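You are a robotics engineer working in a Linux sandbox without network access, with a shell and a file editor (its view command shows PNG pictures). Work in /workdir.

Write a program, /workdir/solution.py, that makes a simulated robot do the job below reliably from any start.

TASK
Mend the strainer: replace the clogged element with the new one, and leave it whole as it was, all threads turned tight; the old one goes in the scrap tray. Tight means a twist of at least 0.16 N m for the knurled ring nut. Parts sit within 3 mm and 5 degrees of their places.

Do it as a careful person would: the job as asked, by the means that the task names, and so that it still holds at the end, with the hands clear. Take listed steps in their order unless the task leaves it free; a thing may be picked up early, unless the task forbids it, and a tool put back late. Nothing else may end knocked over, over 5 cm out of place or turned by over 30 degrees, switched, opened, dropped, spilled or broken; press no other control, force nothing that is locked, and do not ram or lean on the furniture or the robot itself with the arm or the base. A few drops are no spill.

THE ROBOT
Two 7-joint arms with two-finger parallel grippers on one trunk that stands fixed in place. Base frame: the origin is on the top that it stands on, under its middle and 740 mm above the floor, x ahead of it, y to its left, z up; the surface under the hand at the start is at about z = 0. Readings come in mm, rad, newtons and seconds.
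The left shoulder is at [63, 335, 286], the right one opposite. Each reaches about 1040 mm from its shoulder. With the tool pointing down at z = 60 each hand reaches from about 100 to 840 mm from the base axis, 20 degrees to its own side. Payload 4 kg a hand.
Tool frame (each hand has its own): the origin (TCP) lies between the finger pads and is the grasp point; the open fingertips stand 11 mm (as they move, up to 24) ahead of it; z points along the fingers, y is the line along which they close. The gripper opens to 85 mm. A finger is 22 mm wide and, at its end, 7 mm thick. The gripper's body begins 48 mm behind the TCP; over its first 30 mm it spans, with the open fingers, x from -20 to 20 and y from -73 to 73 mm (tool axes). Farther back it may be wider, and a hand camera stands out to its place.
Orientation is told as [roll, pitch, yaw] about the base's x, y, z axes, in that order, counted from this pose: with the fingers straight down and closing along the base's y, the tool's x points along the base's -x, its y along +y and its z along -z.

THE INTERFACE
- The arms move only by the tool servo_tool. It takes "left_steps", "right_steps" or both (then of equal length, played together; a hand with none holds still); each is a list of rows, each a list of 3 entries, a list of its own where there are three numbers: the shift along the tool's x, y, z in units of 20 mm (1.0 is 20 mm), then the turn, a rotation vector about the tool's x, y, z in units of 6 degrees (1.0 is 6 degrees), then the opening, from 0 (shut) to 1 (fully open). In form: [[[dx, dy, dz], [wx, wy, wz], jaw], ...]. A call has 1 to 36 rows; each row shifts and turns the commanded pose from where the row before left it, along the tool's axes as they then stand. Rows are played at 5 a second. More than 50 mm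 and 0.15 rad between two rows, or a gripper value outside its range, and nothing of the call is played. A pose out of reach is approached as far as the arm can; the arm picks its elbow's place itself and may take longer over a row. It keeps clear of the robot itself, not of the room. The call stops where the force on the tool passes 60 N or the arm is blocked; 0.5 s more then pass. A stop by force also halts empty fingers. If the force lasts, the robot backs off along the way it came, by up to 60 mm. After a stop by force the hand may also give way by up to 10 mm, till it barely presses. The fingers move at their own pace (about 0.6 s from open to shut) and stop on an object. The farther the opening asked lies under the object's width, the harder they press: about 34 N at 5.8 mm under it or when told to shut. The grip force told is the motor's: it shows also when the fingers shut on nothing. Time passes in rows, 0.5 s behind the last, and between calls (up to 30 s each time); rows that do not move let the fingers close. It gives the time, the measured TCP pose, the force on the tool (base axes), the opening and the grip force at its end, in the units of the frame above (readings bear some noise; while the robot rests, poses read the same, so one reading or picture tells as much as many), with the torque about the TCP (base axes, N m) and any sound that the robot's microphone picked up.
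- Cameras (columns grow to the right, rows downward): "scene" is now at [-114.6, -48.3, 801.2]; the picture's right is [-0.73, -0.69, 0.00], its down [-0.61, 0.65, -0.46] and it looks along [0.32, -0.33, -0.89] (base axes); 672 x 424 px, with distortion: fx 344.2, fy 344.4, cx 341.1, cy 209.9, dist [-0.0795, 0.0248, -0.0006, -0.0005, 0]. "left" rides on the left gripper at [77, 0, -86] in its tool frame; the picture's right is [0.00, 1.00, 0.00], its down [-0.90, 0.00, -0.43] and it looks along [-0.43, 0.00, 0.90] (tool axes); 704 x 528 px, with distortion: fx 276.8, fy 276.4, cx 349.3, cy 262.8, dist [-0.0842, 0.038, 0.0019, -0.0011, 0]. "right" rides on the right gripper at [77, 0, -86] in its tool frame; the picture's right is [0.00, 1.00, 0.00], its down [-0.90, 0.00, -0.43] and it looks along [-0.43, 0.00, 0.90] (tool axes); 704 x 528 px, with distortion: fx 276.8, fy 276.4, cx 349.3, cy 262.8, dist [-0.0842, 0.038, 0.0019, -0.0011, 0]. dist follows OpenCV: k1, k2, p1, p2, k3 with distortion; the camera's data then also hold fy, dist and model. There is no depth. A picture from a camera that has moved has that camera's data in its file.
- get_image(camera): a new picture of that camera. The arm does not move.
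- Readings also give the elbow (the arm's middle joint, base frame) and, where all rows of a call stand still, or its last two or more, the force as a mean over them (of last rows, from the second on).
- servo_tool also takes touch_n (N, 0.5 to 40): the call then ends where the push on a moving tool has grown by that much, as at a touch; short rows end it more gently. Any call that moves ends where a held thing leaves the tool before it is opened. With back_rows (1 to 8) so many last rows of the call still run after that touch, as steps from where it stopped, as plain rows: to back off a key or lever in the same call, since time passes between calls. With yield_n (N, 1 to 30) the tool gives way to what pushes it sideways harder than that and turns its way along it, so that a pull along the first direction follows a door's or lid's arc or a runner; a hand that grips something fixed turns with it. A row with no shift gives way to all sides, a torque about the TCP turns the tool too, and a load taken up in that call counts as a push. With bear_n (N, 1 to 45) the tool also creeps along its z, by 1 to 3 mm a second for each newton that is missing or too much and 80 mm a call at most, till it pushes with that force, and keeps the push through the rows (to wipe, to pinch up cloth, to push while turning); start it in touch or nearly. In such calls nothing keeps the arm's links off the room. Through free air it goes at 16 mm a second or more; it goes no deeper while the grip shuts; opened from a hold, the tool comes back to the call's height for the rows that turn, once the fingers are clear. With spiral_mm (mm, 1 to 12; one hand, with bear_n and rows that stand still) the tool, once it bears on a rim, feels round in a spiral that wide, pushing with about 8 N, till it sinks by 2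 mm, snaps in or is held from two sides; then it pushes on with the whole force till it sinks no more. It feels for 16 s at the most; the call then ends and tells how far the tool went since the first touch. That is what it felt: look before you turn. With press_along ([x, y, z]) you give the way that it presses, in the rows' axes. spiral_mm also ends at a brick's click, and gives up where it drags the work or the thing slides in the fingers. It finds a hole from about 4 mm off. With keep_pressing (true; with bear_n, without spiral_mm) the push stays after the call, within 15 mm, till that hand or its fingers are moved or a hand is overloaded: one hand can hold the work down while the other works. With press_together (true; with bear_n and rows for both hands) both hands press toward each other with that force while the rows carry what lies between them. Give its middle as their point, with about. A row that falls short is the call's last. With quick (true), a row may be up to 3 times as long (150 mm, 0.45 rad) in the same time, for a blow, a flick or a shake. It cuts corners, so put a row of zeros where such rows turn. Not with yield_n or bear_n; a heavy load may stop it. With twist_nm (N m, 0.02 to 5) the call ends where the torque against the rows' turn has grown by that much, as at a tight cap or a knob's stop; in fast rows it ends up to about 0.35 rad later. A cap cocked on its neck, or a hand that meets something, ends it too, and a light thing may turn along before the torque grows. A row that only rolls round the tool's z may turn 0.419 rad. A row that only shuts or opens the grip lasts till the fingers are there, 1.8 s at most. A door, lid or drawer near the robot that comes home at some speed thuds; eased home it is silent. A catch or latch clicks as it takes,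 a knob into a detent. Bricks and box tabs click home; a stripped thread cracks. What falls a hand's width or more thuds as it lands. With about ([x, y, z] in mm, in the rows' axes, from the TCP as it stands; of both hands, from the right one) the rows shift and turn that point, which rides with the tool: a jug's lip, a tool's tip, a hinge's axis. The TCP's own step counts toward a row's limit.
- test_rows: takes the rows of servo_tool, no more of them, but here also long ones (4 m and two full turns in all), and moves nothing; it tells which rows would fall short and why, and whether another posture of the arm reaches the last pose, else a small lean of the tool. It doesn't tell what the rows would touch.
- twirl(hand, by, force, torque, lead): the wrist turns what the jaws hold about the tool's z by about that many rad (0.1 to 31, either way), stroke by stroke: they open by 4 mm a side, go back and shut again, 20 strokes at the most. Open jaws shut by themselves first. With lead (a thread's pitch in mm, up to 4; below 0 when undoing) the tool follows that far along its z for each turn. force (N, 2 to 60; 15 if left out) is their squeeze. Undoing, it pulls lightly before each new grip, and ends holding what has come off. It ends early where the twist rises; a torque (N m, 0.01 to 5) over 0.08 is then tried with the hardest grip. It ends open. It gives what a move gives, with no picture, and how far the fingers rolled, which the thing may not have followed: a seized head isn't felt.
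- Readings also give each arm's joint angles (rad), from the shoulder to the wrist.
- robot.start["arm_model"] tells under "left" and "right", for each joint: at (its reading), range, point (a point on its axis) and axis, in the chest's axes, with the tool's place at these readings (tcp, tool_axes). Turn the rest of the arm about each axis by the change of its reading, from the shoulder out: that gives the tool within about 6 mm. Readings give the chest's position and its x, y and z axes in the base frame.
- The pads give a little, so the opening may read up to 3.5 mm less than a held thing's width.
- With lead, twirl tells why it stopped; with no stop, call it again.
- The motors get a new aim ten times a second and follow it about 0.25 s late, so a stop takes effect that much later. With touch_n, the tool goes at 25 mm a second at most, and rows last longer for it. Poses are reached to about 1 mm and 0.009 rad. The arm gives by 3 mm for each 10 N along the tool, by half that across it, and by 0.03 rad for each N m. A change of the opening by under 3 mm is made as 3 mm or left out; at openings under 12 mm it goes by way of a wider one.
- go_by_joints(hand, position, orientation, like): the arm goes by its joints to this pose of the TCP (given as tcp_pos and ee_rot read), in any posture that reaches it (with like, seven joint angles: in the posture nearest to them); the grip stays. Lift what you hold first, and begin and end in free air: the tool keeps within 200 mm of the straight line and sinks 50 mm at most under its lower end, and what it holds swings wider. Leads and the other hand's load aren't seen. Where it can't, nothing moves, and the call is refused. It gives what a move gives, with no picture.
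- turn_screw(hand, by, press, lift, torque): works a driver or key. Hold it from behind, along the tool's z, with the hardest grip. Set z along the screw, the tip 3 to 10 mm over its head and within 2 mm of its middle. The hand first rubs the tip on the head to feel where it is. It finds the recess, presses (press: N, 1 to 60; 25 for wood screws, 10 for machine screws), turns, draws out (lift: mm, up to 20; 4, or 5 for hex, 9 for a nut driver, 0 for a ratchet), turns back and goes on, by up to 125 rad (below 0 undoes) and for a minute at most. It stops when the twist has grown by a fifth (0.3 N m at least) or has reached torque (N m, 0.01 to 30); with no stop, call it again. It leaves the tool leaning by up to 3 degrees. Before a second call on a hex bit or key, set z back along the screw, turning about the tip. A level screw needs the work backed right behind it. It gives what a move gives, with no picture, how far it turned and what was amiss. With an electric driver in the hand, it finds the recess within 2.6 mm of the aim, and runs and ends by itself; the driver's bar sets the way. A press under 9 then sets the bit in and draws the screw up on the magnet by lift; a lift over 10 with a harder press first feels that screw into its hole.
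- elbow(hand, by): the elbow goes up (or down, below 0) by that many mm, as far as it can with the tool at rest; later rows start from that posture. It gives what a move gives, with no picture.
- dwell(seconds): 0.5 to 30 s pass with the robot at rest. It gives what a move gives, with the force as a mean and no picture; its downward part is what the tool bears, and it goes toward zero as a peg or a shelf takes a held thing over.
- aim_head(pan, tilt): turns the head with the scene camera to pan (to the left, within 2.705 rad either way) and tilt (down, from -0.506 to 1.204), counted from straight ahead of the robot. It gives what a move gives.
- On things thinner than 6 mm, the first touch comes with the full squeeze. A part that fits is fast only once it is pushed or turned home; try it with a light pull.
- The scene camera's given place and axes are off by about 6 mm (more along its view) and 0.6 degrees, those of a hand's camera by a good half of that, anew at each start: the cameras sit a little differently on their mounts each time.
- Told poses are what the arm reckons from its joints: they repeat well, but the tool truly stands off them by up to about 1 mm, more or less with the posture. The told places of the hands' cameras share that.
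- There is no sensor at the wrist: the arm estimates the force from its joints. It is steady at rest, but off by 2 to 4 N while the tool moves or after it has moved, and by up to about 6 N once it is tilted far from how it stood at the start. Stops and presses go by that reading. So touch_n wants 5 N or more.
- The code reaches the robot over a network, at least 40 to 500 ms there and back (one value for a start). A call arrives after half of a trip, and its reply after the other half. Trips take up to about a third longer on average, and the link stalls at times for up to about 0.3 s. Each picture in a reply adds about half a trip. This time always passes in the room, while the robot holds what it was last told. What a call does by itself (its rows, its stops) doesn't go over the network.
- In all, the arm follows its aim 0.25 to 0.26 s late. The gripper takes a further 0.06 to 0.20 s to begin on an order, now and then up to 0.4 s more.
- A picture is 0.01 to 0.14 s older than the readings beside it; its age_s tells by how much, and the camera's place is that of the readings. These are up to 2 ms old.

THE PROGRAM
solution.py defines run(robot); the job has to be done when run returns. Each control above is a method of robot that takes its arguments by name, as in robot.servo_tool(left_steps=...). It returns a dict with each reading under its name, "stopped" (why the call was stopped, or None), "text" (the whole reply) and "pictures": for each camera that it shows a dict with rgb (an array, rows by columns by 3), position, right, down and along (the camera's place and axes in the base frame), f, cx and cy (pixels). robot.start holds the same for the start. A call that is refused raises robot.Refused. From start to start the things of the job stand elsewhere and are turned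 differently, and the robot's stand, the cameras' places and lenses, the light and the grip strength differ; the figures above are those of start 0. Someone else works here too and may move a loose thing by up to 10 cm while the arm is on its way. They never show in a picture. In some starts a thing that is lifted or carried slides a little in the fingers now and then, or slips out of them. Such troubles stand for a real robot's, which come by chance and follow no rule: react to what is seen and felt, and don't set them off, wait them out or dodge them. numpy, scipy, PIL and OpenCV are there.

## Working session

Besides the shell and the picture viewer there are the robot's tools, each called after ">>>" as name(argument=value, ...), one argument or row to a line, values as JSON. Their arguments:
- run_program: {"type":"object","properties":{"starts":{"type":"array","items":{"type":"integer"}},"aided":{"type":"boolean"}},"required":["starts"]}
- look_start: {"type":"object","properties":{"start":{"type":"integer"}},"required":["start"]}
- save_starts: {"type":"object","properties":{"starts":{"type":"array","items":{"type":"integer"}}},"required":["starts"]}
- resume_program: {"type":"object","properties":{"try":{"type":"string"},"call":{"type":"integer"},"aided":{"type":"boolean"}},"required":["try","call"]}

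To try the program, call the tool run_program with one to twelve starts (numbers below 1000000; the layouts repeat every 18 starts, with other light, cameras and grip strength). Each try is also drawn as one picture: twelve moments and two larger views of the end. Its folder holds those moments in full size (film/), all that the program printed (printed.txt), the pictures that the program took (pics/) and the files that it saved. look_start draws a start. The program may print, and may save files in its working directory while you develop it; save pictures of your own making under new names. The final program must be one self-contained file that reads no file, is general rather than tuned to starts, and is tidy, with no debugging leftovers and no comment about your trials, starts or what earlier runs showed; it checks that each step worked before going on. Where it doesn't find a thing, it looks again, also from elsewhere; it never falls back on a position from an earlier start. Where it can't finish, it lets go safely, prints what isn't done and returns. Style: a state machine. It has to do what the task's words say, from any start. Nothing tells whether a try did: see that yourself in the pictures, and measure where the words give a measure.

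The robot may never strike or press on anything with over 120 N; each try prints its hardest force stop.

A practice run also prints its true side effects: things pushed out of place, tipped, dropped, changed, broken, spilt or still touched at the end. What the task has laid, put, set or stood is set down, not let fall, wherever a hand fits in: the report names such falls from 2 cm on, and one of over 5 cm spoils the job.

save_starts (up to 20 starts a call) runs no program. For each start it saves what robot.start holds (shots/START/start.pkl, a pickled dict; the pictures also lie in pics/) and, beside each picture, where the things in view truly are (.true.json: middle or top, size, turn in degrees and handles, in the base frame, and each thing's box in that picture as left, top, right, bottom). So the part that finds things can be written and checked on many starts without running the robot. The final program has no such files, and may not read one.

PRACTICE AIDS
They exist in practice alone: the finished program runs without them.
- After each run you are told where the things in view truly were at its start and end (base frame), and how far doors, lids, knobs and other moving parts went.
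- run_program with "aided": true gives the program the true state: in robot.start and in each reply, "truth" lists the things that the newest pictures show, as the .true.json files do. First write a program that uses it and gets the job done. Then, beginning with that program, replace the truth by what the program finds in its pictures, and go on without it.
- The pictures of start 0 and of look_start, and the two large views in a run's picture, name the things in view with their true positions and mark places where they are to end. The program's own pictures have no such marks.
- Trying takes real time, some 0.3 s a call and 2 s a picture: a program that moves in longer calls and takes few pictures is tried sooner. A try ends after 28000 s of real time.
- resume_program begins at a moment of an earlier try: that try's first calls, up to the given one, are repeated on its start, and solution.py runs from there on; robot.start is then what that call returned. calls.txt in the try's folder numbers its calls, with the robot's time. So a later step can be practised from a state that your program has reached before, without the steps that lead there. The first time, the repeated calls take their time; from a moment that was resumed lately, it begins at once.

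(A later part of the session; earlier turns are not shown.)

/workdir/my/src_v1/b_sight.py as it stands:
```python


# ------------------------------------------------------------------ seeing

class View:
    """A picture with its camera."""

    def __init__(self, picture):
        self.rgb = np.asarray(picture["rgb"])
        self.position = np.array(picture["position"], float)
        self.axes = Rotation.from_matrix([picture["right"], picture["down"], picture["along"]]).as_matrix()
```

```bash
        if DOME not in self.stack and not self.left.held and not self.pick(self.left, DOME, [0]):
            raise Setback("the left hand cannot get at the dome")
        self.fit(DOME)
        return State.TIGHTEN

    def tighten(self):
        arm = self.left
        with self.at_ring() as (pose, low, high):
            for _ in range(math.ceil((max(self.undone, 0) + 3 * math.tau) / (high - low))):
                self.grip_ring(high, RING_WIDTH - 2.5)
                arm.line(raised(arm.pose, -1.5))
                stopped = arm.roll(low, 0.2, twist_nm=0.25)
                self.undone -= high - arm.pose[3]
                arm.jaws(OPEN)
                arm.line(np.array([*pose[:3], *arm.pose[3:]]))
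                yaw = np.clip(arm.pose[3], low + 0.55, high)
                if (stopped or self.undone < 1) and self.bears_twist(yaw) and self.bears_twist(yaw):
                    return State.SCRAP_OLD if self.undone < 2 * math.tau else State.UNSCREW
        raise Setback("the ring nut does not come tight")

    def scrap_old(self):
        arm, scout = self.right, self.scout
        if not arm.held:
            self.ready_right()
            if scout.tray is None and not scout.search(scout.see_tray, scout.leaflet + [*(300 * heading(scout.leaflet[2])), 0]):
                raise Setback("the scrap tray is nowhere to be seen")
            spots = to_base(self.TRAY_SPOTS + [0, 0, OLD.grip], scout.tray)
            pitch = self.over_tray(lambda spots: arm.poses_at(spots + [0, 0, OLD.grip], self.PITCHES))[4]
            if scout.tray_is_filled(scout.look("right")):
                return State.CLEAR
            if not self.pick(arm, OLD, [pitch]):
                raise Setback("the right hand cannot get at the clogged element")
        self.set_down(arm, self.over_tray(lambda spots: self.carry_poses(arm, spots)))
        arm.jaws(OPEN)
        if not scout.tray_is_filled(scout.look("right")):
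            scout.note(OLD, None)
            raise Setback("the clogged element is not in the tray")
        return State.CLEAR

    TRAY_SPOTS = grid(np.linspace(-36, 36, 5), np.linspace(-16, 16, 3), [TRAY_FLOOR])

    def over_tray(self, poses_for):
        """Bring the right hand over the tray, at one of the poses for spots in it. Returns that pose."""
        arm, scout = self.right, self.scout
        scout.make_way(arm)
        off_middle = np.linalg.norm(self.TRAY_SPOTS[:, :2], axis=1)[:, None, None] / 8
        for _ in range(4):
            tray = scout.tray
            pose = arm.approach(poses_for(to_base(self.TRAY_SPOTS, tray)), penalty=off_middle)
            if pose is None:
                raise Setback("the right hand finds no way to the scrap tray")
            scout.see_tray(scout.look("right"))
            if np.linalg.norm(scout.tray[:2] - tray[:2]) < 8:
                return pose
        raise Setback("the scrap tray is not where it was seen")

    def clear(self):
        self.right.rest()
        self.left.rest()
        return State.DONE


def run(robot):
    Job(robot).run()
E
rm src/d_job.py; sed -i 's/c_motion.py d_job.py/c_motion.py d_eyes.py e_job.py/' build.sh
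cat > src/z_aid.py <<'E'


# ---- development only: a log
import json, pickle, time, traceback
np.set_printoptions(precision=1, suppress=True, linewidth=170)
NAMES = {NEW: 'new element', OLD: 'clogged element', DOME: 'knurled ring nut'}
class Log:
    def __init__(s, robot):
        s.r = robot; s.start = robot.start; s.Refused = robot.Refused; s.n = 0; s.clock = 0; s.truth = {}; s.now = {}; s.last = robot.start; s.f = open('log.txt', 'w'); s.views = []
        for t in robot.start.get('truth', []): s.truth[t['name']] = t
    def say(s, *a):
        print(f'#{s.n} [{s.clock:.0f}]', *a, file=s.f, flush=True)
    def __getattr__(s, name):
        def call(**kw):
            s.n += 1
            try: r = getattr(s.r, name)(**kw)
            except s.Refused as e:
                s.say(name, 'REFUSED', e); raise
            s.clock = r.get('clock', s.clock)
            for t in r.get('truth', []): s.truth[t['name']] = t
            tr = '; '.join(f"{t['name'][:3]} {np.array(t['centre'])} y{t['yaw']:.0f} t{t['tilt']}" for t in r.get('truth', []) if t['name'][:3] in ('new', 'cle', 'knu', 'clo'))
            if name == 'servo_tool':
                s.last = r
                h = 'left' if 'left_steps' in kw else 'right'; rows = kw[h + '_steps']
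                o = {k: v for k, v in kw.items() if 'steps' not in k}
                s.say(h[0].upper(), len(rows), o or '', r[h + '_tcp_pos'], r[h + '_ee_rot'], 'F', r[h + '_wrist_force'], 'Tz', r[h + '_ft_torque'][2], 'w', r[h + '_grip_width'], 'g', r[h + '_grasp_force'], 'q3', r[h + '_joint angles'][2], 'STOP ' + r['stopped'][:110] if r['stopped'] else '', [l for l in r['text'].split('\n') if 'sound' in l.lower() or 'heard' in l.lower() or 'since' in l] or '', '|', tr)
            elif name == 'test_rows':
                if 'every row is in reach' not in r['text']: s.say('test', r['text'][:200].replace('\n', ' '))
            elif name == 'get_image':
                s.say('pic', kw['camera'], '|', tr)
                s.views.append(dict(n=s.n, camera=kw['camera'], truth=r.get('truth'), known=dict(s.truth), state={k: v for k, v in s.last.items() if k not in ('pictures', 'truth', 'text')}))
                pickle.dump(s.views, open('views.pkl', 'wb'))
            else: s.say(name, kw)
            return r
        return call
def _spy(cls, name, show):
    f = getattr(cls, name)
    def g(self, *a, **k):
        r = f(self, *a, **k); LOG.say('SEE', name, show(self, r, *a)); return r
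    setattr(cls, name, g)
def _off(place, name):
    t = LOG.truth.get(name)
    if place is None or t is None: return place
    return f"{np.array(place[:2])} err {np.array(place[:2]) - (t.get('centre') or t['top'])[:2]}" + (f" yaw {(math.degrees(place[2]) - t['yaw'] + 90) % 180 - 90:.1f}" if len(place) > 2 else '')
_fit = Outline.fit
MATCH = []
def _fit2(self, *a, **k):
    r = _fit(self, *a, **k); MATCH.append(round(float(r[1]), 2)); return r
Outline.fit = _fit2
def _m():
    m = MATCH[:]; MATCH.clear(); return m
_fixed = lambda s, r, *a: f"{r} {_m()} plate {_off(s.plate, 'knurled ring nut')} leaf {_off(s.leaflet, 'strainer leaflet')} roll {_off(s.roll, 'shop paper roll')} {s.offsets[a[0]] if a else s.offsets['left']}"
_spy(Scout, 'survey', _fixed); _spy(Scout, 'calibrate', _fixed)
_spy(Scout, 'see_tray', lambda s, r, *a: f"{r} {_m()} {_off(s.tray, 'scrap')}")
_spy(Scout, 'tray_is_filled', lambda s, r, *a: r)
_spy(Scout, 'see_part', lambda s, r, *a: f"{a[0].label} {r} {_m()} " + (f"{_off(s.places[a[0]].xy, NAMES[a[0]])} lie {s.places[a[0]].lie}" if r else ''))
_spy(Job, 'feel_top', lambda s, r: round(r, 1)); _spy(Job, 'bears_twist', lambda s, r, y: f'{r} undone {s.undone:.1f}')
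_spy(Arm, 'sweep', lambda s, r: np.array(r))
for _s in State:
    def _wrap(f, name):
        def g(self):
            t = time.process_time(); LOG.say('=====', name)
            try: return f(self)
            except Exception as e: LOG.say('!!!!!', repr(e)); raise
            finally: LOG.say('----- cpu', round(time.process_time() - t, 1))
        return g
    if _s is not State.DONE: setattr(Job, _s.name.lower(), _wrap(getattr(Job, _s.name.lower()), _s.name))
def run(robot):
    global LOG
    LOG = Log(robot)
    Job(LOG).run()
E
./build.sh z_aid.py; python -m pyflakes solution.py 2>&1 | head
```

```text
1303 solution.py
python3.13: No module named pyflakes
```

```bash
cd /workdir && ls && cat build.sh && wc -l src/* && cat src/a_head.py src/b_sight.py
```

```text
__pycache__
allviews.py
build.sh
cam.py
data.py
dev.py
lay.py
lg.sh
mont.py
my
p1.py
pics
pl.sh
pt.py
runs
shots
slide.py
solution.py
src
start0
stats.py
t1.py
t_ba.py
t_bench.py
t_cal.py
t_cal2.py
t_el.py
t_el2.py
t_ring.py
t_v.py
#!/bin/bash
cd /workdir/src; cat a_head.py b_sight.py c_motion.py d_eyes.py e_job.py $1 > ../solution.py; cd ..; python -c "import solution" && wc -l solution.py
   80 src/a_head.py
  240 src/b_sight.py
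  286 src/c_motion.py
  189 src/d_eyes.py
  437 src/e_job.py
   71 src/z_aid.py
 1303 total
"""Mend the fuel strainer: swap its element, close it tight, and scrap the old element.

The left arm works on the strainer. The right arm fetches what the left cannot reach and
takes the old element to the scrap tray. Things are found by fitting their outlines to the
pictures. Lengths are in mm and angles in rad. A pose is [x, y, z, yaw, pitch]: the hand
turned about the upright, then leaned about its jaws' line.
"""

import contextlib
import enum
import itertools
import math
from collections import Counter, namedtuple

import cv2
import numpy as np
from scipy.spatial.transform import Rotation

# The things of the job. "seat" is the height of a part's foot on the strainer, "grip" the
# height of the TCP over that foot, and "hang" how far the ring nut hangs below the dome.
Part = namedtuple("Part", "label width radius height grip seat hang")
NEW = Part("new element", 30, 15, 54, 45, 63, 0)
OLD = Part("clogged element", 30, 15, 54, 48, 63, 0)
DOME = Part("dome", 44, 29, 64, 51, 57, 8)
CAP_Z = 49                          # the top of an element's end cap; a knob stands on it
RING_WIDTH, RING_HEIGHT, RING_GRIP_Z = 58, 15, 78.5
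BODY_RADIUS, SPIGOT_TOP = 32, 75
TIGHT = 0.22                        # N m that the ring nut has to be seen to bear
BENCH = (700.0, 400.0)              # half length, half width
PLATE = (62.0, 46.0, 5.0)           # half length, half width, height
TRAY = (70.0, 50.0, 30.0)
TRAY_FLOOR = 4
LEAFLET = (210.0, 96.0, 265.0)
LEAFLET_LEAN = math.radians(30)
ROLL_RADIUS, ROLL_HEIGHT = 56, 230

# Where a loose part is: "lie" is None if it stands, else the yaw from its foot to its cap.
Place = namedtuple("Place", "xy lie")

# The robot.
SHOULDER_Z, UPPER_ARM, FOREARM, HAND_LENGTH = 286, 421, 314, 310
CAMERA_MOUNT = np.array([77.0, 0.0, -86.0])
SHUT_TIPS = 23.5                    # how far the shut fingertips stand ahead of the TCP
OPEN = 70                           # jaw opening on the way to a part
RISE = 45                           # height at which parts are carried and approached
REST = {"left": (330, -0.75, 420), "right": (560, -1.5, 390)}   # radius, bearing, height


class Setback(Exception):
    """A step did not work; it may be tried again."""


def heading(angle):
    return np.stack([np.cos(angle), np.sin(angle)], -1)


def to_local(points, place):
    """Coordinates of points along and across a thing that stands at place = (x, y, yaw)."""
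    dx, dy = points[..., 0] - place[0], points[..., 1] - place[1]
    c, s = math.cos(place[2]), math.sin(place[2])
    return c * dx + s * dy, c * dy - s * dx


def to_base(points, places):
    """Points (K, 3) of a thing, in the base frame, for each of its places (..., 3)."""
    places = np.asarray(places, float)[..., None, :]
    c, s = np.cos(places[..., 2]), np.sin(places[..., 2])
    x, y, z = np.asarray(points, float).T
    return np.stack([places[..., 0] + c * x - s * y, places[..., 1] + s * x + c * y, z + 0 * c], -1)


def grid(*axes):
    return np.stack(np.meshgrid(*axes, indexing="ij"), -1).reshape(-1, len(axes))


def turned(spots, yaws):
    """Places (x, y, yaw): each of the spots with each of the yaws."""
    return np.concatenate([spots + [0, 0, yaw] for yaw in yaws])


# ------------------------------------------------------------------ the bench

def beyond(a, b):
    """Distance from a solid, given the signed distances along two directions at right angles."""
    return np.hypot(np.maximum(a, 0), np.maximum(b, 0)) + np.minimum(np.maximum(a, b), 0)


def post_solid(place, radius, top):
    return lambda p: beyond(np.hypot(p[..., 0] - place[0], p[..., 1] - place[1]) - radius, p[..., 2] - top)


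def balls_solid(balls):
    return lambda p: (np.linalg.norm(p[..., None, :] - balls[:, :3], axis=-1) - balls[:, 3]).min(-1)


def wall_solid(bench):
    return lambda p: BENCH[1] - to_local(p, bench)[1]


def leaflet_solid(place):
    def distance(points):
        (along, back), z = to_local(points, place), points[..., 2]
        face = z * math.sin(LEAFLET_LEAN) - (back + LEAFLET[1]) * math.cos(LEAFLET_LEAN)
        section = np.max([face, abs(back) - LEAFLET[1], back - LEAFLET[1] + z / 8, z - LEAFLET[2]], 0)
        return beyond(abs(along) - LEAFLET[0], section)
    return distance


def tray_solid(place):
    def distance(points):
        along, across = to_local(points, place)
        return beyond(abs(beyond(abs(along) - TRAY[0], abs(across) - TRAY[1])) - 3, points[..., 2] - TRAY[2])
    return distance


class Bench:
    """The bench and what stands on it, as far as it has been seen."""

    def __init__(self):
        self.solids = {"mast": balls_solid(np.linspace([-5, 0, 100, 32], [-160, 0, 780, 32], 20)),
                       "mast foot": post_solid((15, 0), 68, 105), "mast flange": post_solid((-50, 0), 60, 90)}
        self.place = None               # its middle, and the yaw that has the wall on the left

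    @contextlib.contextmanager
    def without(self, *names):
        """Leave these things out for a while."""
        left_out = {name: self.solids.pop(name) for name in names if name in self.solids}
        try:
            yield
        finally:
            self.solids = {**left_out, **self.solids}

    def distance(self, points):
        return np.min([solid(points) for solid in self.solids.values()], 0)

    def spots(self, step, around=(0, 0), within=1100, margin=0):
        """A grid of spots on the bench's top, with the yaw 0."""
        offsets = grid(*[np.arange(-(within // step), within // step + 1) * step] * 2, [0])
        spots = offsets[np.linalg.norm(offsets, axis=1) <= within] + [*around[:2], 0.0]
        along, back = to_local(spots, self.place)
        return spots[(abs(along) < BENCH[0] - margin) & (abs(back) < BENCH[1] - margin)]


# ------------------------------------------------------------------ seeing

def ramp(values, low, high):
    return np.clip((values - low) / (high - low), 0, 1)


class View:
    """A picture, with its colours counted from those of the bench's wood."""

    def __init__(self, picture, offset, arms):
        self.axes = Rotation.from_matrix([picture["right"], picture["down"], picture["along"]]).as_matrix()
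        self.told, self.offset = np.array(picture["position"], float), offset
        self.arms = balls_solid(arms[np.linalg.norm(arms[:, :3] - self.told, axis=1) > arms[:, 3] + 10])
        self.focal, self.centre = np.array([picture["f"], picture["fy"]]), np.array([picture["cx"], picture["cy"]])
        lens = np.array([[picture["f"], 0, picture["cx"]], [0, picture["fy"], picture["cy"]], [0, 0, 1]])
        rgb = cv2.undistort(np.asarray(picture["rgb"], np.float32), lens, np.array(picture["dist"], float))
        red, green, blue = cv2.split(np.log(cv2.GaussianBlur(rgb, (0, 0), 1) + 4))
        colours = np.dstack([red - green, blue - green, (red + green + blue) / 3])
        self.red, self.blue, self.light = cv2.split(colours - self.wood_colour(colours))
        self.cool = self.blue - self.red
        unlike = np.linalg.norm([self.red / 0.045, self.blue / 0.11, np.minimum(self.light + 0.3, 0) / 0.35], axis=0)
        self.wood = ramp(unlike, 1.5, 0.7)

    @staticmethod
    def wood_colour(colours):
        """The commonest colour among the warm, well lit pixels."""
        pixels = colours[::6, ::6].reshape(-1, 3)
        red, blue, light = pixels.T
        pixels = pixels[(red < 0.35) & (blue > -0.55) & (light > np.percentile(light, 90) - 1.1)]
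        colour = np.median(pixels[pixels[:, 0] >= np.percentile(pixels[:, 0], 70)], 0)
        for _ in range(4):
            off = np.hypot(pixels[:, 0] - colour[0], (pixels[:, 1] - colour[1]) / 2)
            colour = np.median(pixels[off <= max(0.035, off.min())], 0)
        return colour

    @property
    def position(self):
        return self.told + self.offset @ self.axes

    def sample(self, image, points):
        """The image's values where the points (N, K, 3) show; NaN outside the picture."""
        seen = ((points - self.position) @ self.axes.T).astype(np.float32)
        pixels = seen[..., :2] / np.maximum(seen[..., 2:], 1e-3) * self.focal + self.centre
        pixels = np.clip(pixels, -9, 9999).astype(np.float32)
        return cv2.remap(image, pixels, None, cv2.INTER_LINEAR, borderValue=np.nan)

    def mask(self, bench):
        """An image that is 0, but NaN wherever an arm or a known thing fills the picture."""
        height, width = self.light.shape
        cells = (width // 6, height // 6)
        pixels = (grid(np.arange(cells[1]), np.arange(cells[0]))[:, ::-1] + 0.5) * [width, height] / cells
        rays = np.column_stack([(pixels - self.centre) / self.focal, np.ones(len(pixels))]) @ self.axes
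        rays /= np.linalg.norm(rays, axis=1, keepdims=True)
        depths, hidden, live = np.full(len(rays), 30.0), np.zeros(len(rays), bool), np.arange(len(rays))
        with bench.without("wall"):
            while len(live):
                points = self.position + rays[live] * depths[live, None]
                gaps = np.minimum(bench.distance(points), self.arms(points))
                hidden[live] = gaps < depths[live] / 80
                depths[live] += np.maximum(gaps, 6)
                live = live[~hidden[live] & (points[:, 2] > 0) & (depths[live] < 1500)]
        hidden = cv2.resize(hidden.reshape(cells[::-1]).astype(np.float32), (width, height))
        return np.where(hidden > 0.3, np.nan, 0).astype(np.float32)


class Outline:
    """The edges by which a thing is known, in layers of (edges, the colour that lies inside them).

    An edge is rows of (point, outward normal, drop): on the side that faces the camera, the
    outline lies lower by the drop. A round thing has its x turned toward each camera, and may
    have a lid (radius, height) that hides the edges under it.
    """

    def __init__(self, *layers, is_round=False, lid=None):
        self.layers = [(np.vstack(edges), colour) for edges, colour in layers]
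        self.is_round, self.lid = is_round, lid
        self.size = max(np.linalg.norm(edges[:, :2], axis=1).max() for edges, _ in self.layers)

    def contrast(self, view, image, edges, places, gap):
        """For each place (x, y, yaw, lift) and edge point: how much more of the colour lies
        inside than outside, and whether the point should be in sight."""
        flat = places[:, :3].copy()
        if self.is_round:
            flat[:, 2] = np.arctan2(view.position[1] - places[:, 1], view.position[0] - places[:, 0])
        points, normals = to_base(edges[:, :3], flat), to_base(edges[:, 3:6], flat * [0, 0, 1])
        sight = view.position - points
        points[..., 2] += places[:, 3:] - edges[:, 6] * ((sight * normals).sum(-1) > 0)
        step = normals * np.maximum(gap, 1.5 * np.linalg.norm(sight, axis=-1, keepdims=True) / view.focal[0])
        contrast = np.clip(view.sample(image, points - step) - view.sample(image, points + step), -1, 1)
        in_sight = np.ones(contrast.shape, bool)
        if self.lid:
            under = self.lid[1] - points[..., 2:]
            passing = points[..., :2] + sight[..., :2] * under / sight[..., 2:] - places[:, None, :2]
            in_sight = (under[..., 0] < 1) | (np.linalg.norm(passing, axis=-1) > self.lid[0] + 1)
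        return np.where(in_sight, contrast, np.nan), in_sight

    def fit(self, views, bench, places, gap, with_lift=False):
        """The best of these places (x, y, yaw), about a gap apart, refined. Returns it and its match, up to 1."""
        masks = [view.mask(bench) for view in views]
        layers = [(view, (colour(view) + mask).astype(np.float32), edges)
                  for view, mask in zip(views, masks) for edges, colour in self.layers]

        def match(places, gap):
            scores = []
            for some in np.array_split(places, len(places) // 2000 + 1):
                contrast, in_sight = map(np.hstack, zip(*[self.contrast(*layer, some, gap) for layer in layers]))
                needed = 0.7 * in_sight.sum(1) / len(views)
                scores.append(np.nansum(contrast, 1) / np.maximum(np.isfinite(contrast).sum(1), needed))
            return np.concatenate(scores)

        places = np.column_stack([places, np.zeros(len(places))])
        units = [1, 1, 0 if self.is_round else 1 / self.size, 3 if with_lift else 0]
        moves = grid(*[np.unique([-unit, 0, unit]) for unit in units])
        moves = moves[np.argsort(abs(moves).sum(1))]
        scores, found = match(places, gap), []
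        while len(found) < 3 and (not found or scores.max() > found[0][1] / 2):
            place = places[scores.argmax()]
            scores[np.linalg.norm(places[:, :2] - place[:2], axis=1) < 3 * gap] = -np.inf
            for step in gap / 2.0 ** np.arange(1, 6):
                for _ in range(8):
                    best = match(place + step * moves, 2 * step).argmax()
                    place = place + step * moves[best]
                    if best == 0:
                        break
            found.append((place, match(place[None], gap)[0]))
        return max(found, key=lambda pair: pair[1])


def edge(start, end, normal, drop=0, count=12):
    share = (np.arange(count)[:, None] + 0.5) / count
    return np.column_stack([np.add(start, share * np.subtract(end, start)), np.tile([*normal, drop], (count, 1))])


def arc(radius, top, drop=0, reach=math.pi, outward=1, count=24):
    normals = np.column_stack([heading(((np.arange(count) + 0.5) / count * 2 - 1) * reach), np.zeros(count)])
    return np.column_stack([radius * normals + [0, 0, top], outward * normals, np.full(count, drop)])


def flanks(radius, top):
    return [edge((0, side * radius, 0), (0, side * radius, top), (0, side, 0), count=8) for side in (-1, 1)]


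def box(x, y, top, drop, count=12):
    return [edges for side in (-1, 1) for edges in (
        edge((side * x, -0.9 * y, top), (side * x, 0.9 * y, top), (side, 0, 0), drop, count),
        edge((-0.9 * x, side * y, top), (0.9 * x, side * y, top), (0, side, 0), drop, count))]


def leaflet_edges():
    up = np.array([0, math.sin(LEAFLET_LEAN), math.cos(LEAFLET_LEAN)])
    foot, wide = np.array([0, -LEAFLET[1], 0]), np.array([LEAFLET[0], 0, 0])
    head = foot + up * LEAFLET[2] / up[2]
    return [edge(foot - wide, foot + wide, -up), edge(head - wide, head + wide, up),
            edge(foot - wide, head - wide, (-1, 0, 0)), edge(foot + wide, head + wide, (1, 0, 0))]


def element_outline(pleats):
    """A standing element: dark as a whole, with a grey cap over pleats of the given colour."""
    radius = NEW.radius
    return Outline(([arc(radius, CAP_Z, CAP_Z, count=16), *flanks(radius, CAP_Z)], lambda view: -view.light / 0.6),
                   ([arc(radius, CAP_Z)], lambda view: view.cool / 0.3),
                   ([arc(radius, 0, 0, 1.5, count=8), *flanks(radius, CAP_Z - 8)], pleats),
                   is_round=True, lid=(radius, CAP_Z))


BENCH_OUTLINE = Outline((box(*BENCH, 0, 0, 20), lambda view: view.wood))
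LEAFLET_OUTLINE = Outline((leaflet_edges(), lambda view: ramp(view.cool, 0.04, 0.2)))
ROLL_OUTLINE = Outline(([arc(ROLL_RADIUS, ROLL_HEIGHT, ROLL_HEIGHT), *flanks(ROLL_RADIUS, ROLL_HEIGHT)],
                        lambda view: ramp(view.cool, 0.02, 0.1) * ramp(view.light, -0.7, -0.3)), is_round=True)
PLATE_OUTLINE = Outline((box(*PLATE, PLATE[2], 24), lambda view: np.clip(view.cool, 0, 1)))
TRAY_OUTLINE = Outline((box(*TRAY, TRAY[2]), lambda view: ramp(view.red, 0.2, 0.8)))
RING_OUTLINE = Outline(([arc(28.7, RING_HEIGHT, RING_HEIGHT, 1.7), arc(21.5, RING_HEIGHT, 0, 1.5, -1)],
                        lambda view: ramp(view.blue, -0.05, -0.4)), is_round=True)
STANDING = {NEW: element_outline(lambda view: -view.blue / 0.25 - view.red / 0.2),
            OLD: element_outline(lambda view: view.red / 0.15 + view.blue / 0.6), DOME: RING_OUTLINE}
```

```bash
cd /workdir && cat src/c_motion.py
```

```text
# ------------------------------------------------------------------ moving

def tool_axes(poses):
    """The tool's axes, as columns, at poses (..., 5)."""
    c, s = np.cos(poses[..., 3]), np.sin(poses[..., 3])
    cp, sp = np.cos(poses[..., 4]), np.sin(poses[..., 4])
    return np.stack([np.stack([-c * cp, -s * cp, sp], -1), np.stack([-s, c, 0 * c], -1),
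                     np.stack([-c * sp, -s * sp, -cp], -1)], -1)


def raised(pose, by):
    return pose + np.array([0, 0, by, 0, 0])


def hand_spheres(opening):
    """Spheres (x, y, z, radius) that cover the hand, in the tool frame; the fingertips come first."""
    half = opening / 2
    finger = [(0, half + 3, 12, 10), (0, half + 8, -12, 14), (0, half + 13, -38, 18), (0, 46, -66, 24)]
    fingers = [(x, side * y, z, r) for x, y, z, r in finger for side in (-1, 1)]
    trunk = [(0, 0, -85, 40), (0, 0, -130, 44), (0, 0, -175, 46), (0, 0, -220, 46), (0, 0, -265, 48),
             (0, 0, -310, 52), (83, 0, -97, 32), (45, 25, -185, 28), (45, -25, -185, 28)]
    return np.array(fingers + trunk, float)


# A part in the hand: spheres that cover it and the point that it will rest on, both in the tool
# frame; the hand's pitch for setting it down; and its lie then, counted from the hand's yaw.
Load = namedtuple("Load", "part spheres foot pitch lie")


class Arm:
    """One arm: its readings, its room to move, and its moves."""

    TWISTS = np.linspace(0.25, 6.03, 25)    # yaws, from the hand's bearing, that the wrist can take

    def __init__(self, robot, side, bench):
        self.robot, self.side, self.bench = robot, side, bench
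        self.base = np.add(robot.start["arm_model"][side]["point"][0][:2], robot.start["chest position"][:2])
        bench.solids[side + " column"] = post_solid(self.base, 50, 345)
        self.read(robot.start)
        self.aim = self.position, self.axes         # the pose that the robot was last told
        self.opening = min(self.width, 85)
        self.held = None                            # a Load
        yaw = math.atan2(-self.axes[0, 1], self.axes[1, 1])
        bearing = self.polar(np.array([*self.position, 0, 0]))[1]
        self.pose = np.array([*self.position, bearing + (yaw - bearing) % math.tau, math.asin(self.axes[2, 0])])

    def read(self, reply):
        reading = lambda name: np.array(reply[f"{self.side}_{name}"], float)
        self.position, self.force, self.torque = reading("tcp_pos"), reading("wrist_force"), reading("ft_torque")
        self.axes = Rotation.from_euler("xyz", reading("ee_rot")).as_matrix() * [-1, 1, -1]
        self.width, self.elbow = float(reading("grip_width")), reading("elbow")

    def balls(self):
        """Spheres (x, y, z, radius) that cover the arm as it stands, in the base frame."""
        hand = np.vstack([hand_spheres(self.width), *([self.held.spheres] if self.held else [])])
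        hand[:, :3] = self.position + hand[:, :3] @ self.axes.T
        joints = np.array([[*self.base, SHOULDER_Z, 55], [*self.elbow, 55],
                           [*(self.position - HAND_LENGTH * self.axes[:, 2]), 50]])
        return np.vstack([hand, *np.linspace(joints[:-1], joints[1:], 8)])

    # Poses counted round the arm's own column: radius, bearing, height, twist, pitch.

    def polar(self, poses):
        x, y, z, yaw, pitch = np.moveaxis(poses, -1, 0)
        bearing = np.arctan2(y - self.base[1], x - self.base[0])
        return np.stack([np.hypot(x - self.base[0], y - self.base[1]), bearing, z, yaw - bearing, pitch], -1)

    def unpolar(self, poses):
        radius, bearing, z, twist, pitch = np.moveaxis(poses, -1, 0)
        return np.stack([self.base[0] + radius * np.cos(bearing), self.base[1] + radius * np.sin(bearing),
                         z, twist + bearing, pitch], -1)

    def poses_at(self, points, pitches, twists=TWISTS):
        """Every pose at these points with these pitches, as (points, pitches, twists, 5)."""
        points = np.reshape(points, (-1, 1, 1, 3))
        poses = np.zeros((len(points), len(pitches), len(twists), 5))
        poses[..., :3], poses[..., 4] = points, np.reshape(pitches, (-1, 1))
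        poses[..., 3] = self.polar(poses)[..., 1] + twists
        return poses

    def room(self, poses, empty=False):
        """The room that hand, load and forearm have at each pose; below 0 if blocked or out of reach."""
        load = self.held.spheres if self.held and not empty else np.zeros((0, 4))
        spheres = np.vstack([load, hand_spheres(OPEN if empty else max(self.opening, self.width))])
        axes = tool_axes(poses)
        centres = poses[..., None, :3] + spheres[:, :3] @ np.swapaxes(axes, -1, -2)
        hand = (self.bench.distance(centres) - spheres[:, 3]).min(-1)
        top = (centres[..., 2] - spheres[:, 3])[..., len(load) + 4:].min(-1)

        wrist = poses[..., :3] - HAND_LENGTH * axes[..., 2]
        outward = wrist[..., :2] - self.base
        out, up = np.linalg.norm(outward, axis=-1), wrist[..., 2] - SHOULDER_Z
        span = np.hypot(out, up)
        bend = np.arccos(np.clip((span ** 2 + FOREARM ** 2 - UPPER_ARM ** 2) / (2 * span * FOREARM), -1, 1))
        slope = np.arctan2(up, out) - bend
        forearm = np.concatenate([outward * (np.cos(slope) / out)[..., None], np.sin(slope)[..., None]], -1)
        with self.bench.without("mast", self.side + " column"):
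            sleeve = self.bench.distance(wrist[..., None, :] - forearm[..., None, :] * [[80], [160]]).min(-1) - 48
        wrist_bend = np.arccos(np.clip((forearm * axes[..., 2]).sum(-1), -1, 1))
        reach = np.min([span - 250, 724 - span, out - 150, 100 * (2.0 - wrist_bend)], 0)
        return np.min([hand, top, sleeve, 2 * reach], 0)

    def rows(self, poses):
        position, axes = self.aim
        rows = []
        for pose in poses:
            turn = Rotation.from_matrix(axes.T @ tool_axes(pose)).as_rotvec() / math.radians(6)
            rows.append([(axes.T @ (pose[:3] - position) / 20).tolist(), turn.tolist(), self.opening / 85])
            position, axes = pose[:3], tool_axes(pose)
        return rows

    def can(self, poses):
        """Whether the robot says that it would follow these poses."""
        reply = self.robot.test_rows(**{self.side + "_steps": self.rows(poses)})
        return "every row is in reach" in reply["text"]

    def play(self, poses, **options):
        """Go through the poses, one a row. Returns why the arm stopped early, or None."""
        for first in range(0, len(poses), 36):
            part = np.array(poses[first:first + 36])
            reply = self.robot.servo_tool(**{self.side + "_steps": self.rows(part)}, **options)
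            self.read(reply)
            stopped = reply["stopped"]
            self.pose = self.reached(part) if stopped else part[-1]
            self.aim = self.pose[:3], tool_axes(self.pose)
            if "bear_n" in options or "measured" in (stopped or ""):
                self.aim = self.position, self.axes
                self.pose = np.array([*self.position, *self.pose[3:]])
            if self.has_dropped():
                raise Setback(f"the {self.held.part.label} has left the {self.side} hand")
            if stopped:
                return stopped
        return None

    def has_dropped(self):
        return self.held is not None and self.width < self.held.part.width - 8

    def reached(self, poses):
        """The pose on the way through these poses that the readings fit best."""
        way = np.linspace(np.vstack([self.pose, poses[:-1]]), poses, 40).reshape(-1, 5)
        misfit = (np.linalg.norm(way[:, :3] - self.position, axis=1)
                  + 100 * np.linalg.norm(tool_axes(way) - self.axes, axis=(1, 2)))
        return way[misfit.argmin()]

    def trim(self):
        """In free air the readings tell where the robot aims: draw the reckoned aim toward them."""
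        position, axes = self.aim
        shift = self.position - position
        turn = Rotation.from_matrix(axes.T @ self.axes).as_rotvec()
        share = lambda off, play: max(0.25, 1 - play / max(np.linalg.norm(off), 1e-9))
        self.aim = (position + share(shift, 1.5) * shift,
                    axes @ Rotation.from_rotvec(share(turn, 0.012) * turn).as_matrix())

    def line(self, goal, step=15, **options):
        """A straight move."""
        gap = goal - self.pose
        count = math.ceil(max(np.linalg.norm(gap[:3]) / step, np.linalg.norm(gap[3:]) / 0.12, 1))
        return self.play(np.linspace(self.pose, goal, count + 1)[1:], **options)

    def roll(self, yaw, step=0.24, **options):
        """Turn the upright hand on the spot."""
        count = math.ceil(max(abs(yaw - self.pose[3]) / step, 1))
        return self.play(np.linspace(self.pose, [*self.pose[:3], yaw, 0], count + 1), **options)

    def jaws(self, opening):
        if opening > self.width:
            self.held = None
        self.opening = opening
        self.read(self.robot.servo_tool(**{self.side + "_steps": [[[0, 0, 0], [0, 0, 0], opening / 85]]}))
        return self.width

    def touch(self, goal):
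        """Creep toward the goal. True once something has been met twice at the same place."""
        met = None
        for _ in range(5):
            if not self.line(goal, step=2.5, touch_n=6):
                return False
            if met is not None and np.linalg.norm(self.position - met) < 1.5:
                break
            met = self.position
        return True

    def routes(self, goal):
        """Clear ways to the goal, best first, each as its start, two waypoints and end in polar form."""
        start, end = self.polar(self.pose), self.polar(goal)
        least = min(8, *(self.room(np.array([self.pose, goal])) - 2))
        scale = np.array([1, 1 / max(start[0], end[0]), 1, 1 / 600, 1 / 900])

        def judge(ways):
            ways[:, 1:3, 2] = np.maximum(ways[:, 1:3, 2], min(start[2], end[2]))
            ways[:, 1:3, 3] = np.clip(ways[:, 1:3, 3], min(start[3], end[3], 0.3), max(start[3], end[3], 6.0))
            poses = self.unpolar(np.concatenate(np.linspace(ways[:, :-1], ways[:, 1:], 16).transpose(2, 1, 0, 3), 1))
            steps = np.linalg.norm(np.diff(poses, axis=1) * [1, 1, 1, 60, 300], axis=-1)
            room = self.room(poses[:, 1:])
            height = (poses[:, 1:, 2] - min(start[2], end[2])) / 30 if self.held else 0
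            return (steps * (1 + height + (np.maximum(30 - room, 0) / 8) ** 2)).sum(1) + 1e6 * (room.min(1) < least)

        ways = [np.linspace(start, end, 4)]
        for height in np.arange(min(start[2], end[2]), 440, 30):
            way = np.array([start, start, end, end])
            way[1:3, 2] = np.maximum(way[1:3, 2], height)
            ways.append(way)
        ways = np.array(ways)
        costs = judge(ways)
        random = np.random.default_rng(0)
        for spread in (150, 150, 100, 60, 30):
            if costs.argmin() == 0 and self.room(self.unpolar(np.linspace(start, end, 40))).min() > min(least + 20, 25):
                break
            more = ways[np.argsort(costs)[:4]].repeat(20, 0)
            more[:, 1:3] += spread * scale * random.normal(size=(len(more), 2, 5)) * random.random((len(more), 1, 1))
            costs, ways = np.concatenate([costs, judge(more)]), np.concatenate([ways, more])
        clear = [ways[i] for i in np.argsort(costs) if costs[i] < 1e6]
        return clear[:1] + clear[len(clear) // 4::len(clear) // 4 + 1]

    def travel(self, goal, then=()):
        """Go to the goal by a clear way, provided that the poses in then can follow. False if none is found."""
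        for way in self.routes(goal):
            coarse = self.unpolar(np.concatenate([np.linspace(a, b, 10)[1:] for a, b in zip(way, way[1:])]))
            if not self.can([*coarse, *then]):
                continue
            fine = np.concatenate([way[:1]] + [np.linspace(a, b, 50)[1:] for a, b in zip(way, way[1:])])
            gaps = np.diff(self.unpolar(fine), axis=0)
            pace = np.maximum(np.linalg.norm(gaps[:, :3], axis=1) / (20 if self.held else 35),
                              np.linalg.norm(gaps[:, 3:], axis=1) / 0.12)
            clock = np.concatenate([[0], np.cumsum(pace + 1e-9)])
            ticks = np.linspace(0, clock[-1], math.ceil(clock[-1]) + 1)[1:]
            stopped = self.play(self.unpolar(np.stack([np.interp(ticks, clock, c) for c in fine.T], -1)))
            if stopped:
                raise Setback(f"the {self.side} arm was stopped on its way: {stopped}")
            self.trim()
            return True
        return False

    def approaches(self, poses, rise=RISE, empty=False):
        """Rank poses for work. Returns the poses, the poses to come from, and their merit (-inf if blocked)."""
        poses = np.stack([poses, poses])
        overs = raised(poses, rise)
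        overs[1, ..., :3] = poses[1, ..., :3] - rise / np.cos(poses[1, ..., 4:]) * tool_axes(poses[1])[..., 2]
        room = self.room(np.linspace(poses, overs, 3), empty).min(0)
        merit = np.minimum(room, 25) - 25 * abs(poses[..., 4])
        return poses, overs, np.where(room > 2, merit, -np.inf)

    def approach(self, poses, rise=RISE, target=None, penalty=0):
        """Travel to a place over the best of these poses at the target. Returns that pose, or None."""
        with self.bench.without(target):
            poses, overs, merit = self.approaches(poses, rise)
        merit = merit - penalty - abs(self.polar(poses)[..., 3] - self.polar(self.pose)[3])
        poses, overs, merit = poses.reshape(-1, 5), overs.reshape(-1, 5), merit.ravel()
        for _ in range(14):
            best = merit.argmax()
            if merit[best] == -np.inf:
                break
            if self.travel(overs[best], then=[poses[best]]):
                return poses[best]
            alike = np.linalg.norm((overs - overs[best]) / [25, 25, 25, 0.3, 0.1], axis=1) < 1
            merit = np.where(alike, -np.inf, merit)
        return None

    def rest(self):
        """Take the hand out of the other arm's way."""
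        twist = np.clip(self.polar(self.pose)[3], 0.5, 5.8)
        goal = self.unpolar(np.array([*REST[self.side], twist, 0]))
        if np.linalg.norm(goal[:3] - self.pose[:3]) > 5 and not self.travel(goal):
            raise Setback(f"the {self.side} arm finds no way to its rest")

    def sweep(self):
        """The best range of yaw, up to half a turn, through which the upright hand can roll where it is."""
        poses = self.pose + np.outer(np.arange(-21, 22) * 0.15, [0, 0, 0, 1, 0])
        room, here = self.room(poses), len(poses) // 2
        ends = []
        for side in (-1, 1):
            end = here
            while abs(end - here) < here and room[end + side] > 3:
                end += side
            while end != here and not self.can(np.linspace(self.pose, poses[end], 8)[1:]):
                end -= side
            ends.append(end)
        spans = [(low, high) for low, high in itertools.combinations(range(ends[0], ends[1] + 1), 2)
                 if 5 <= high - low <= here]
        if not spans:
            raise Setback("the hand has no room to roll over the strainer")
        worth = np.minimum(room, 20) - 15 * np.maximum(abs(self.polar(poses)[:, 3] - math.pi) - 2.75, 0)
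        low, high = max(spans, key=lambda span: span[1] - span[0] + worth[span[0]:span[1] + 1].min() / 4)
        return poses[low, 3] + 0.07, poses[high, 3] - 0.07
```

```bash
cd /workdir && cat src/d_eyes.py
```

```text
# ------------------------------------------------------------------ finding things

class Scout:
    """Takes pictures, and keeps what they tell of the bench and the things on it."""

    HEAD_AIMS = [(-0.6, 1.0), (-1.2, 1.0), (0.0, 1.0), (0.6, 1.0)]

    def __init__(self, robot, bench, left, right):
        self.robot, self.bench, self.left, self.right = robot, bench, left, right
        self.offsets = {camera: np.zeros(3) for camera in robot.start["pictures"]}   # errors of the told places
        self.calibrated = set()
        self.plate = self.leaflet = self.roll = self.tray = None                     # x, y, yaw
        self.places = {}                                                             # of the loose parts
        self.overviews = [self.view(camera, robot.start) for camera in self.offsets]

    def view(self, camera, reply):
        arms = np.vstack([self.left.balls(), self.right.balls()])
        return View(reply["pictures"][camera], self.offsets[camera], arms)

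    def look(self, camera):
        return self.view(camera, self.robot.get_image(camera=camera))

    def make_way(self, arm):
        (self.right if arm is self.left else self.left).rest()

    def look_at(self, arm, point):
        """Take a hand's camera to where it has a clear sight of the point. Returns its picture, or None."""
        poses = arm.poses_at(grid(*[np.arange(-240, 241, 60)] * 2, [180, 320]) + [*point[:2], 0], [0], Arm.TWISTS[::2])
        cameras = poses[..., :3] + tool_axes(poses) @ CAMERA_MOUNT
        x, y, z = np.einsum("...i,...ij->j...", point - cameras, tool_axes(poses))
        with self.bench.without("strainer", "plate", "tray"):
            clear = self.bench.distance(np.linspace(cameras, point, 16)[:-2]).min(0)
        framed = (-0.4 * z < x) & (x < 0.05 * z) & (abs(y) < 0.6 * z) & (clear > 15)
        penalty = np.where(framed, np.linalg.norm([x, y, z], axis=0) / 25 - np.minimum(clear, 60) / 4, np.inf)
        if framed.any():
            self.make_way(arm)
            if arm.approach(poses, 10, penalty=penalty) is not None:
                return self.look(arm.side)
        return None

    def search(self, see, around):
        """Take pictures from ever new places, first near this point, till see(picture) finds what it looks for."""
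        unseen = self.bench.spots(30, within=1000, margin=25)
        with self.bench.without("tray"):
            unseen = unseen[self.bench.distance(unseen) > 12]
        cameras = ["left", "right", "scene"]
        for _ in range(16):
            if cameras:
                view = self.look(cameras.pop(0))
            elif len(unseen):
                crowd = (np.linalg.norm(unseen[:, None] - unseen, axis=-1) < 100).sum(1)
                target = unseen[(np.sqrt(crowd) / (100 + np.linalg.norm(unseen[:, :2] - around[:2], axis=1))).argmax()]
                arms = sorted((self.left, self.right), key=lambda arm: abs(np.linalg.norm(target[:2] - arm.base) - 450))
                view = self.look_at(arms[0], target) or self.look_at(arms[1], target)
                unseen = unseen[np.linalg.norm(unseen - target, axis=1) > (50 if view else 100)]
            else:
                break
            if view and see(view):
                return True
            if view and len(unseen):
                probes = unseen[:, None] + [[0, 0, 0], [20, 0, 0], [-20, 0, 0], [0, 20, 0], [0, -20, 0], [0, 0, 50]]
                wood = view.sample(view.wood + view.mask(self.bench), probes)
                unseen = unseen[np.isnan(wood).any(1) | (wood[:, 0] < 0.5)]
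        return False

    # The things that stay where they are.

    def fit(self, name, outline, views, places, gap, least):
        with self.bench.without(name):
            place, match = outline.fit(views, self.bench, places, gap)
        return place[:3] if match > least else None

    def survey(self):
        """Find the bench, the leaflet, the paper roll and the strainer in the overviews. False if one is missing."""
        views, bench = self.overviews, self.bench
        middles = grid(np.arange(-690, 691, 30), np.arange(-390, 391, 30), [0])
        places = [to_base(middles, (0, 0, yaw)) + [0, 0, yaw] for yaw in np.radians(np.arange(-180, 0, 3))]
        bench.place = self.fit("wall", BENCH_OUTLINE, views, np.concatenate(places), 25, 0.25)
        if bench.place is None:
            return False
        bench.solids["wall"] = wall_solid(bench.place)
        yaws = bench.place[2] + np.radians(np.arange(-60, 61, 6))
        self.see_leaflet(views, turned(bench.spots(25, margin=90), yaws), 20)
        self.see_roll(views, bench.spots(15, margin=40), 15)
        yaws = bench.place[2] + np.radians([-8, 0, 8, 82, 90, 98])
        with bench.without("strainer"):
            plate = self.fit("plate", PLATE_OUTLINE, views, turned(bench.spots(12, within=700, margin=40), yaws), 9, 0.25)
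        if plate is not None:
            self.note_plate(plate)
        return all(place is not None for place in (self.leaflet, self.roll, self.plate))

    def see_leaflet(self, views, places, gap):
        place = self.fit("leaflet", LEAFLET_OUTLINE, views, places, gap, 0.4)
        if place is not None:
            self.leaflet, self.bench.solids["leaflet"] = place, leaflet_solid(place)

    def see_roll(self, views, places, gap):
        place = self.fit("roll", ROLL_OUTLINE, views, places, gap, 0.4)
        if place is not None:
            self.roll, self.bench.solids["roll"] = place, post_solid(place, ROLL_RADIUS, ROLL_HEIGHT)

    def see_tray(self, view):
        spots = self.bench.spots(15, margin=40)
        spots = spots[np.nan_to_num(view.sample(view.red, spots[:, None] + [0, 0, 15])[:, 0]) > 0.4]
        yaws = np.radians(np.arange(0, 180, 12))
        place = self.fit("tray", TRAY_OUTLINE, [view], turned(spots, yaws), 10, 0.55) if len(spots) else None
        if place is not None:
            self.tray, self.bench.solids["tray"] = place, tray_solid(place)
        return place is not None

    def note_plate(self, place):
        plate, barbs = post_solid(place, 76, 10), post_solid(place, 56, 42)
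        self.plate, self.bench.solids["plate"] = place, lambda points: np.minimum(plate(points), barbs(points))
        self.note_top(DOME.seat + DOME.height)

    def note_top(self, top):
        self.top, self.bench.solids["strainer"] = top, post_solid(self.plate, BODY_RADIUS, top)

    def plate_in(self, view, with_lift=True):
        """Where the strainer's plate seems to be in this picture: its middle (x, y, lift) and its yaw."""
        places = turned(self.bench.spots(4, self.plate, 36), self.plate[2] + np.array([-0.05, 0, 0.05]))
        with self.bench.without("plate"):
            place, match = PLATE_OUTLINE.fit([view], self.bench, places, 4, with_lift)
        if match < 0.35:
            raise Setback("the strainer's plate is not to be made out")
        return place[[0, 1, 3]], place[2]

    def locate_plate(self, views):
        """From left-hand pictures at several yaws: the plate's true place, and the error of the camera's."""
        seen, yaws = zip(*[self.plate_in(view) for view in views])
        rows = np.vstack([np.column_stack([np.eye(3)[:, :2], -view.axes.T]) for view in views])
        solution = np.linalg.lstsq(rows, np.concatenate(seen), rcond=None)[0]
        if abs(rows @ solution - np.concatenate(seen)).max() > 3:
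            raise Setback("the pictures of the strainer do not agree")
        self.offsets["left"] += solution[2:]
        self.calibrated.add("left")
        self.note_plate(np.array([*solution[:2], np.mean(yaws)]))

    def calibrate(self, camera, view):
        """Correct a camera's place so that it sees the plate where it is, then refit the tall things."""
        seen = self.plate_in(view, with_lift=camera != "scene")[0]
        self.offsets[camera] += view.axes @ ([*self.plate[:2], 0] - seen)
        self.calibrated.add(camera)
        self.overviews.append(view)
        views = [view for view in self.overviews if any(view.offset is self.offsets[name] for name in self.calibrated)]
        self.see_leaflet(views, turned(self.bench.spots(8, self.leaflet, 32), self.leaflet[2] + np.array([-0.03, 0, 0.03])), 8)
        self.see_roll(views, self.bench.spots(8, self.roll, 32), 8)

    # The loose parts.

    def note(self, part, place):
        """Record where a loose part is, or (None) that it is not known to be on the bench."""
        self.places.pop(part, None)
        self.bench.solids.pop(part.label, None)
        if place is not None:
            self.places[part] = place
            size = (part.radius, part.height) if place.lie is None else (part.height / 2 + 4, 2 * part.radius)
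            self.bench.solids[part.label] = post_solid(place.xy, *size)

    def see_part(self, part, view, around=(0, 0), within=800):
        """Look for a part on the bench in this picture, and record its place if it is there."""
        with self.bench.without(part.label):
            spot, match = STANDING[part].fit([view], self.bench, self.bench.spots(5, around, within), 4)
            twin = {NEW: OLD, OLD: NEW}.get(part)
            is_twin = twin in self.places and STANDING[twin].fit([view], self.bench, spot[None, :3], 4)[1] > match + 0.1
        if match < 0.48:
            return False
        self.note(twin if is_twin else part, Place(spot[:2], None))
        return not is_twin

    def find(self, part, around):
        if part not in self.places and not self.search(lambda view: self.see_part(part, view), around):
            raise Setback(f"the {part.label} is nowhere to be seen")
        return self.places[part]

    def watch(self):
        """Follow up the loose parts that have been moved since they were last seen."""
        view = self.look("scene")
        for part, place in list(self.places.items()):
            if self.see_part(part, view, place.xy, 130) and np.linalg.norm(self.places[part].xy - place.xy) < 15:
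                self.note(part, place)

    def tray_is_filled(self, view):
        floor = to_base(grid(np.arange(-54, 55, 4), np.arange(-34, 35, 4), [TRAY_FLOOR + 10]), self.tray)
        with self.bench.without("tray", OLD.label):
            red = view.sample(view.red + view.mask(self.bench), floor[None])
        return (red < 0.45).mean() > 0.04
```

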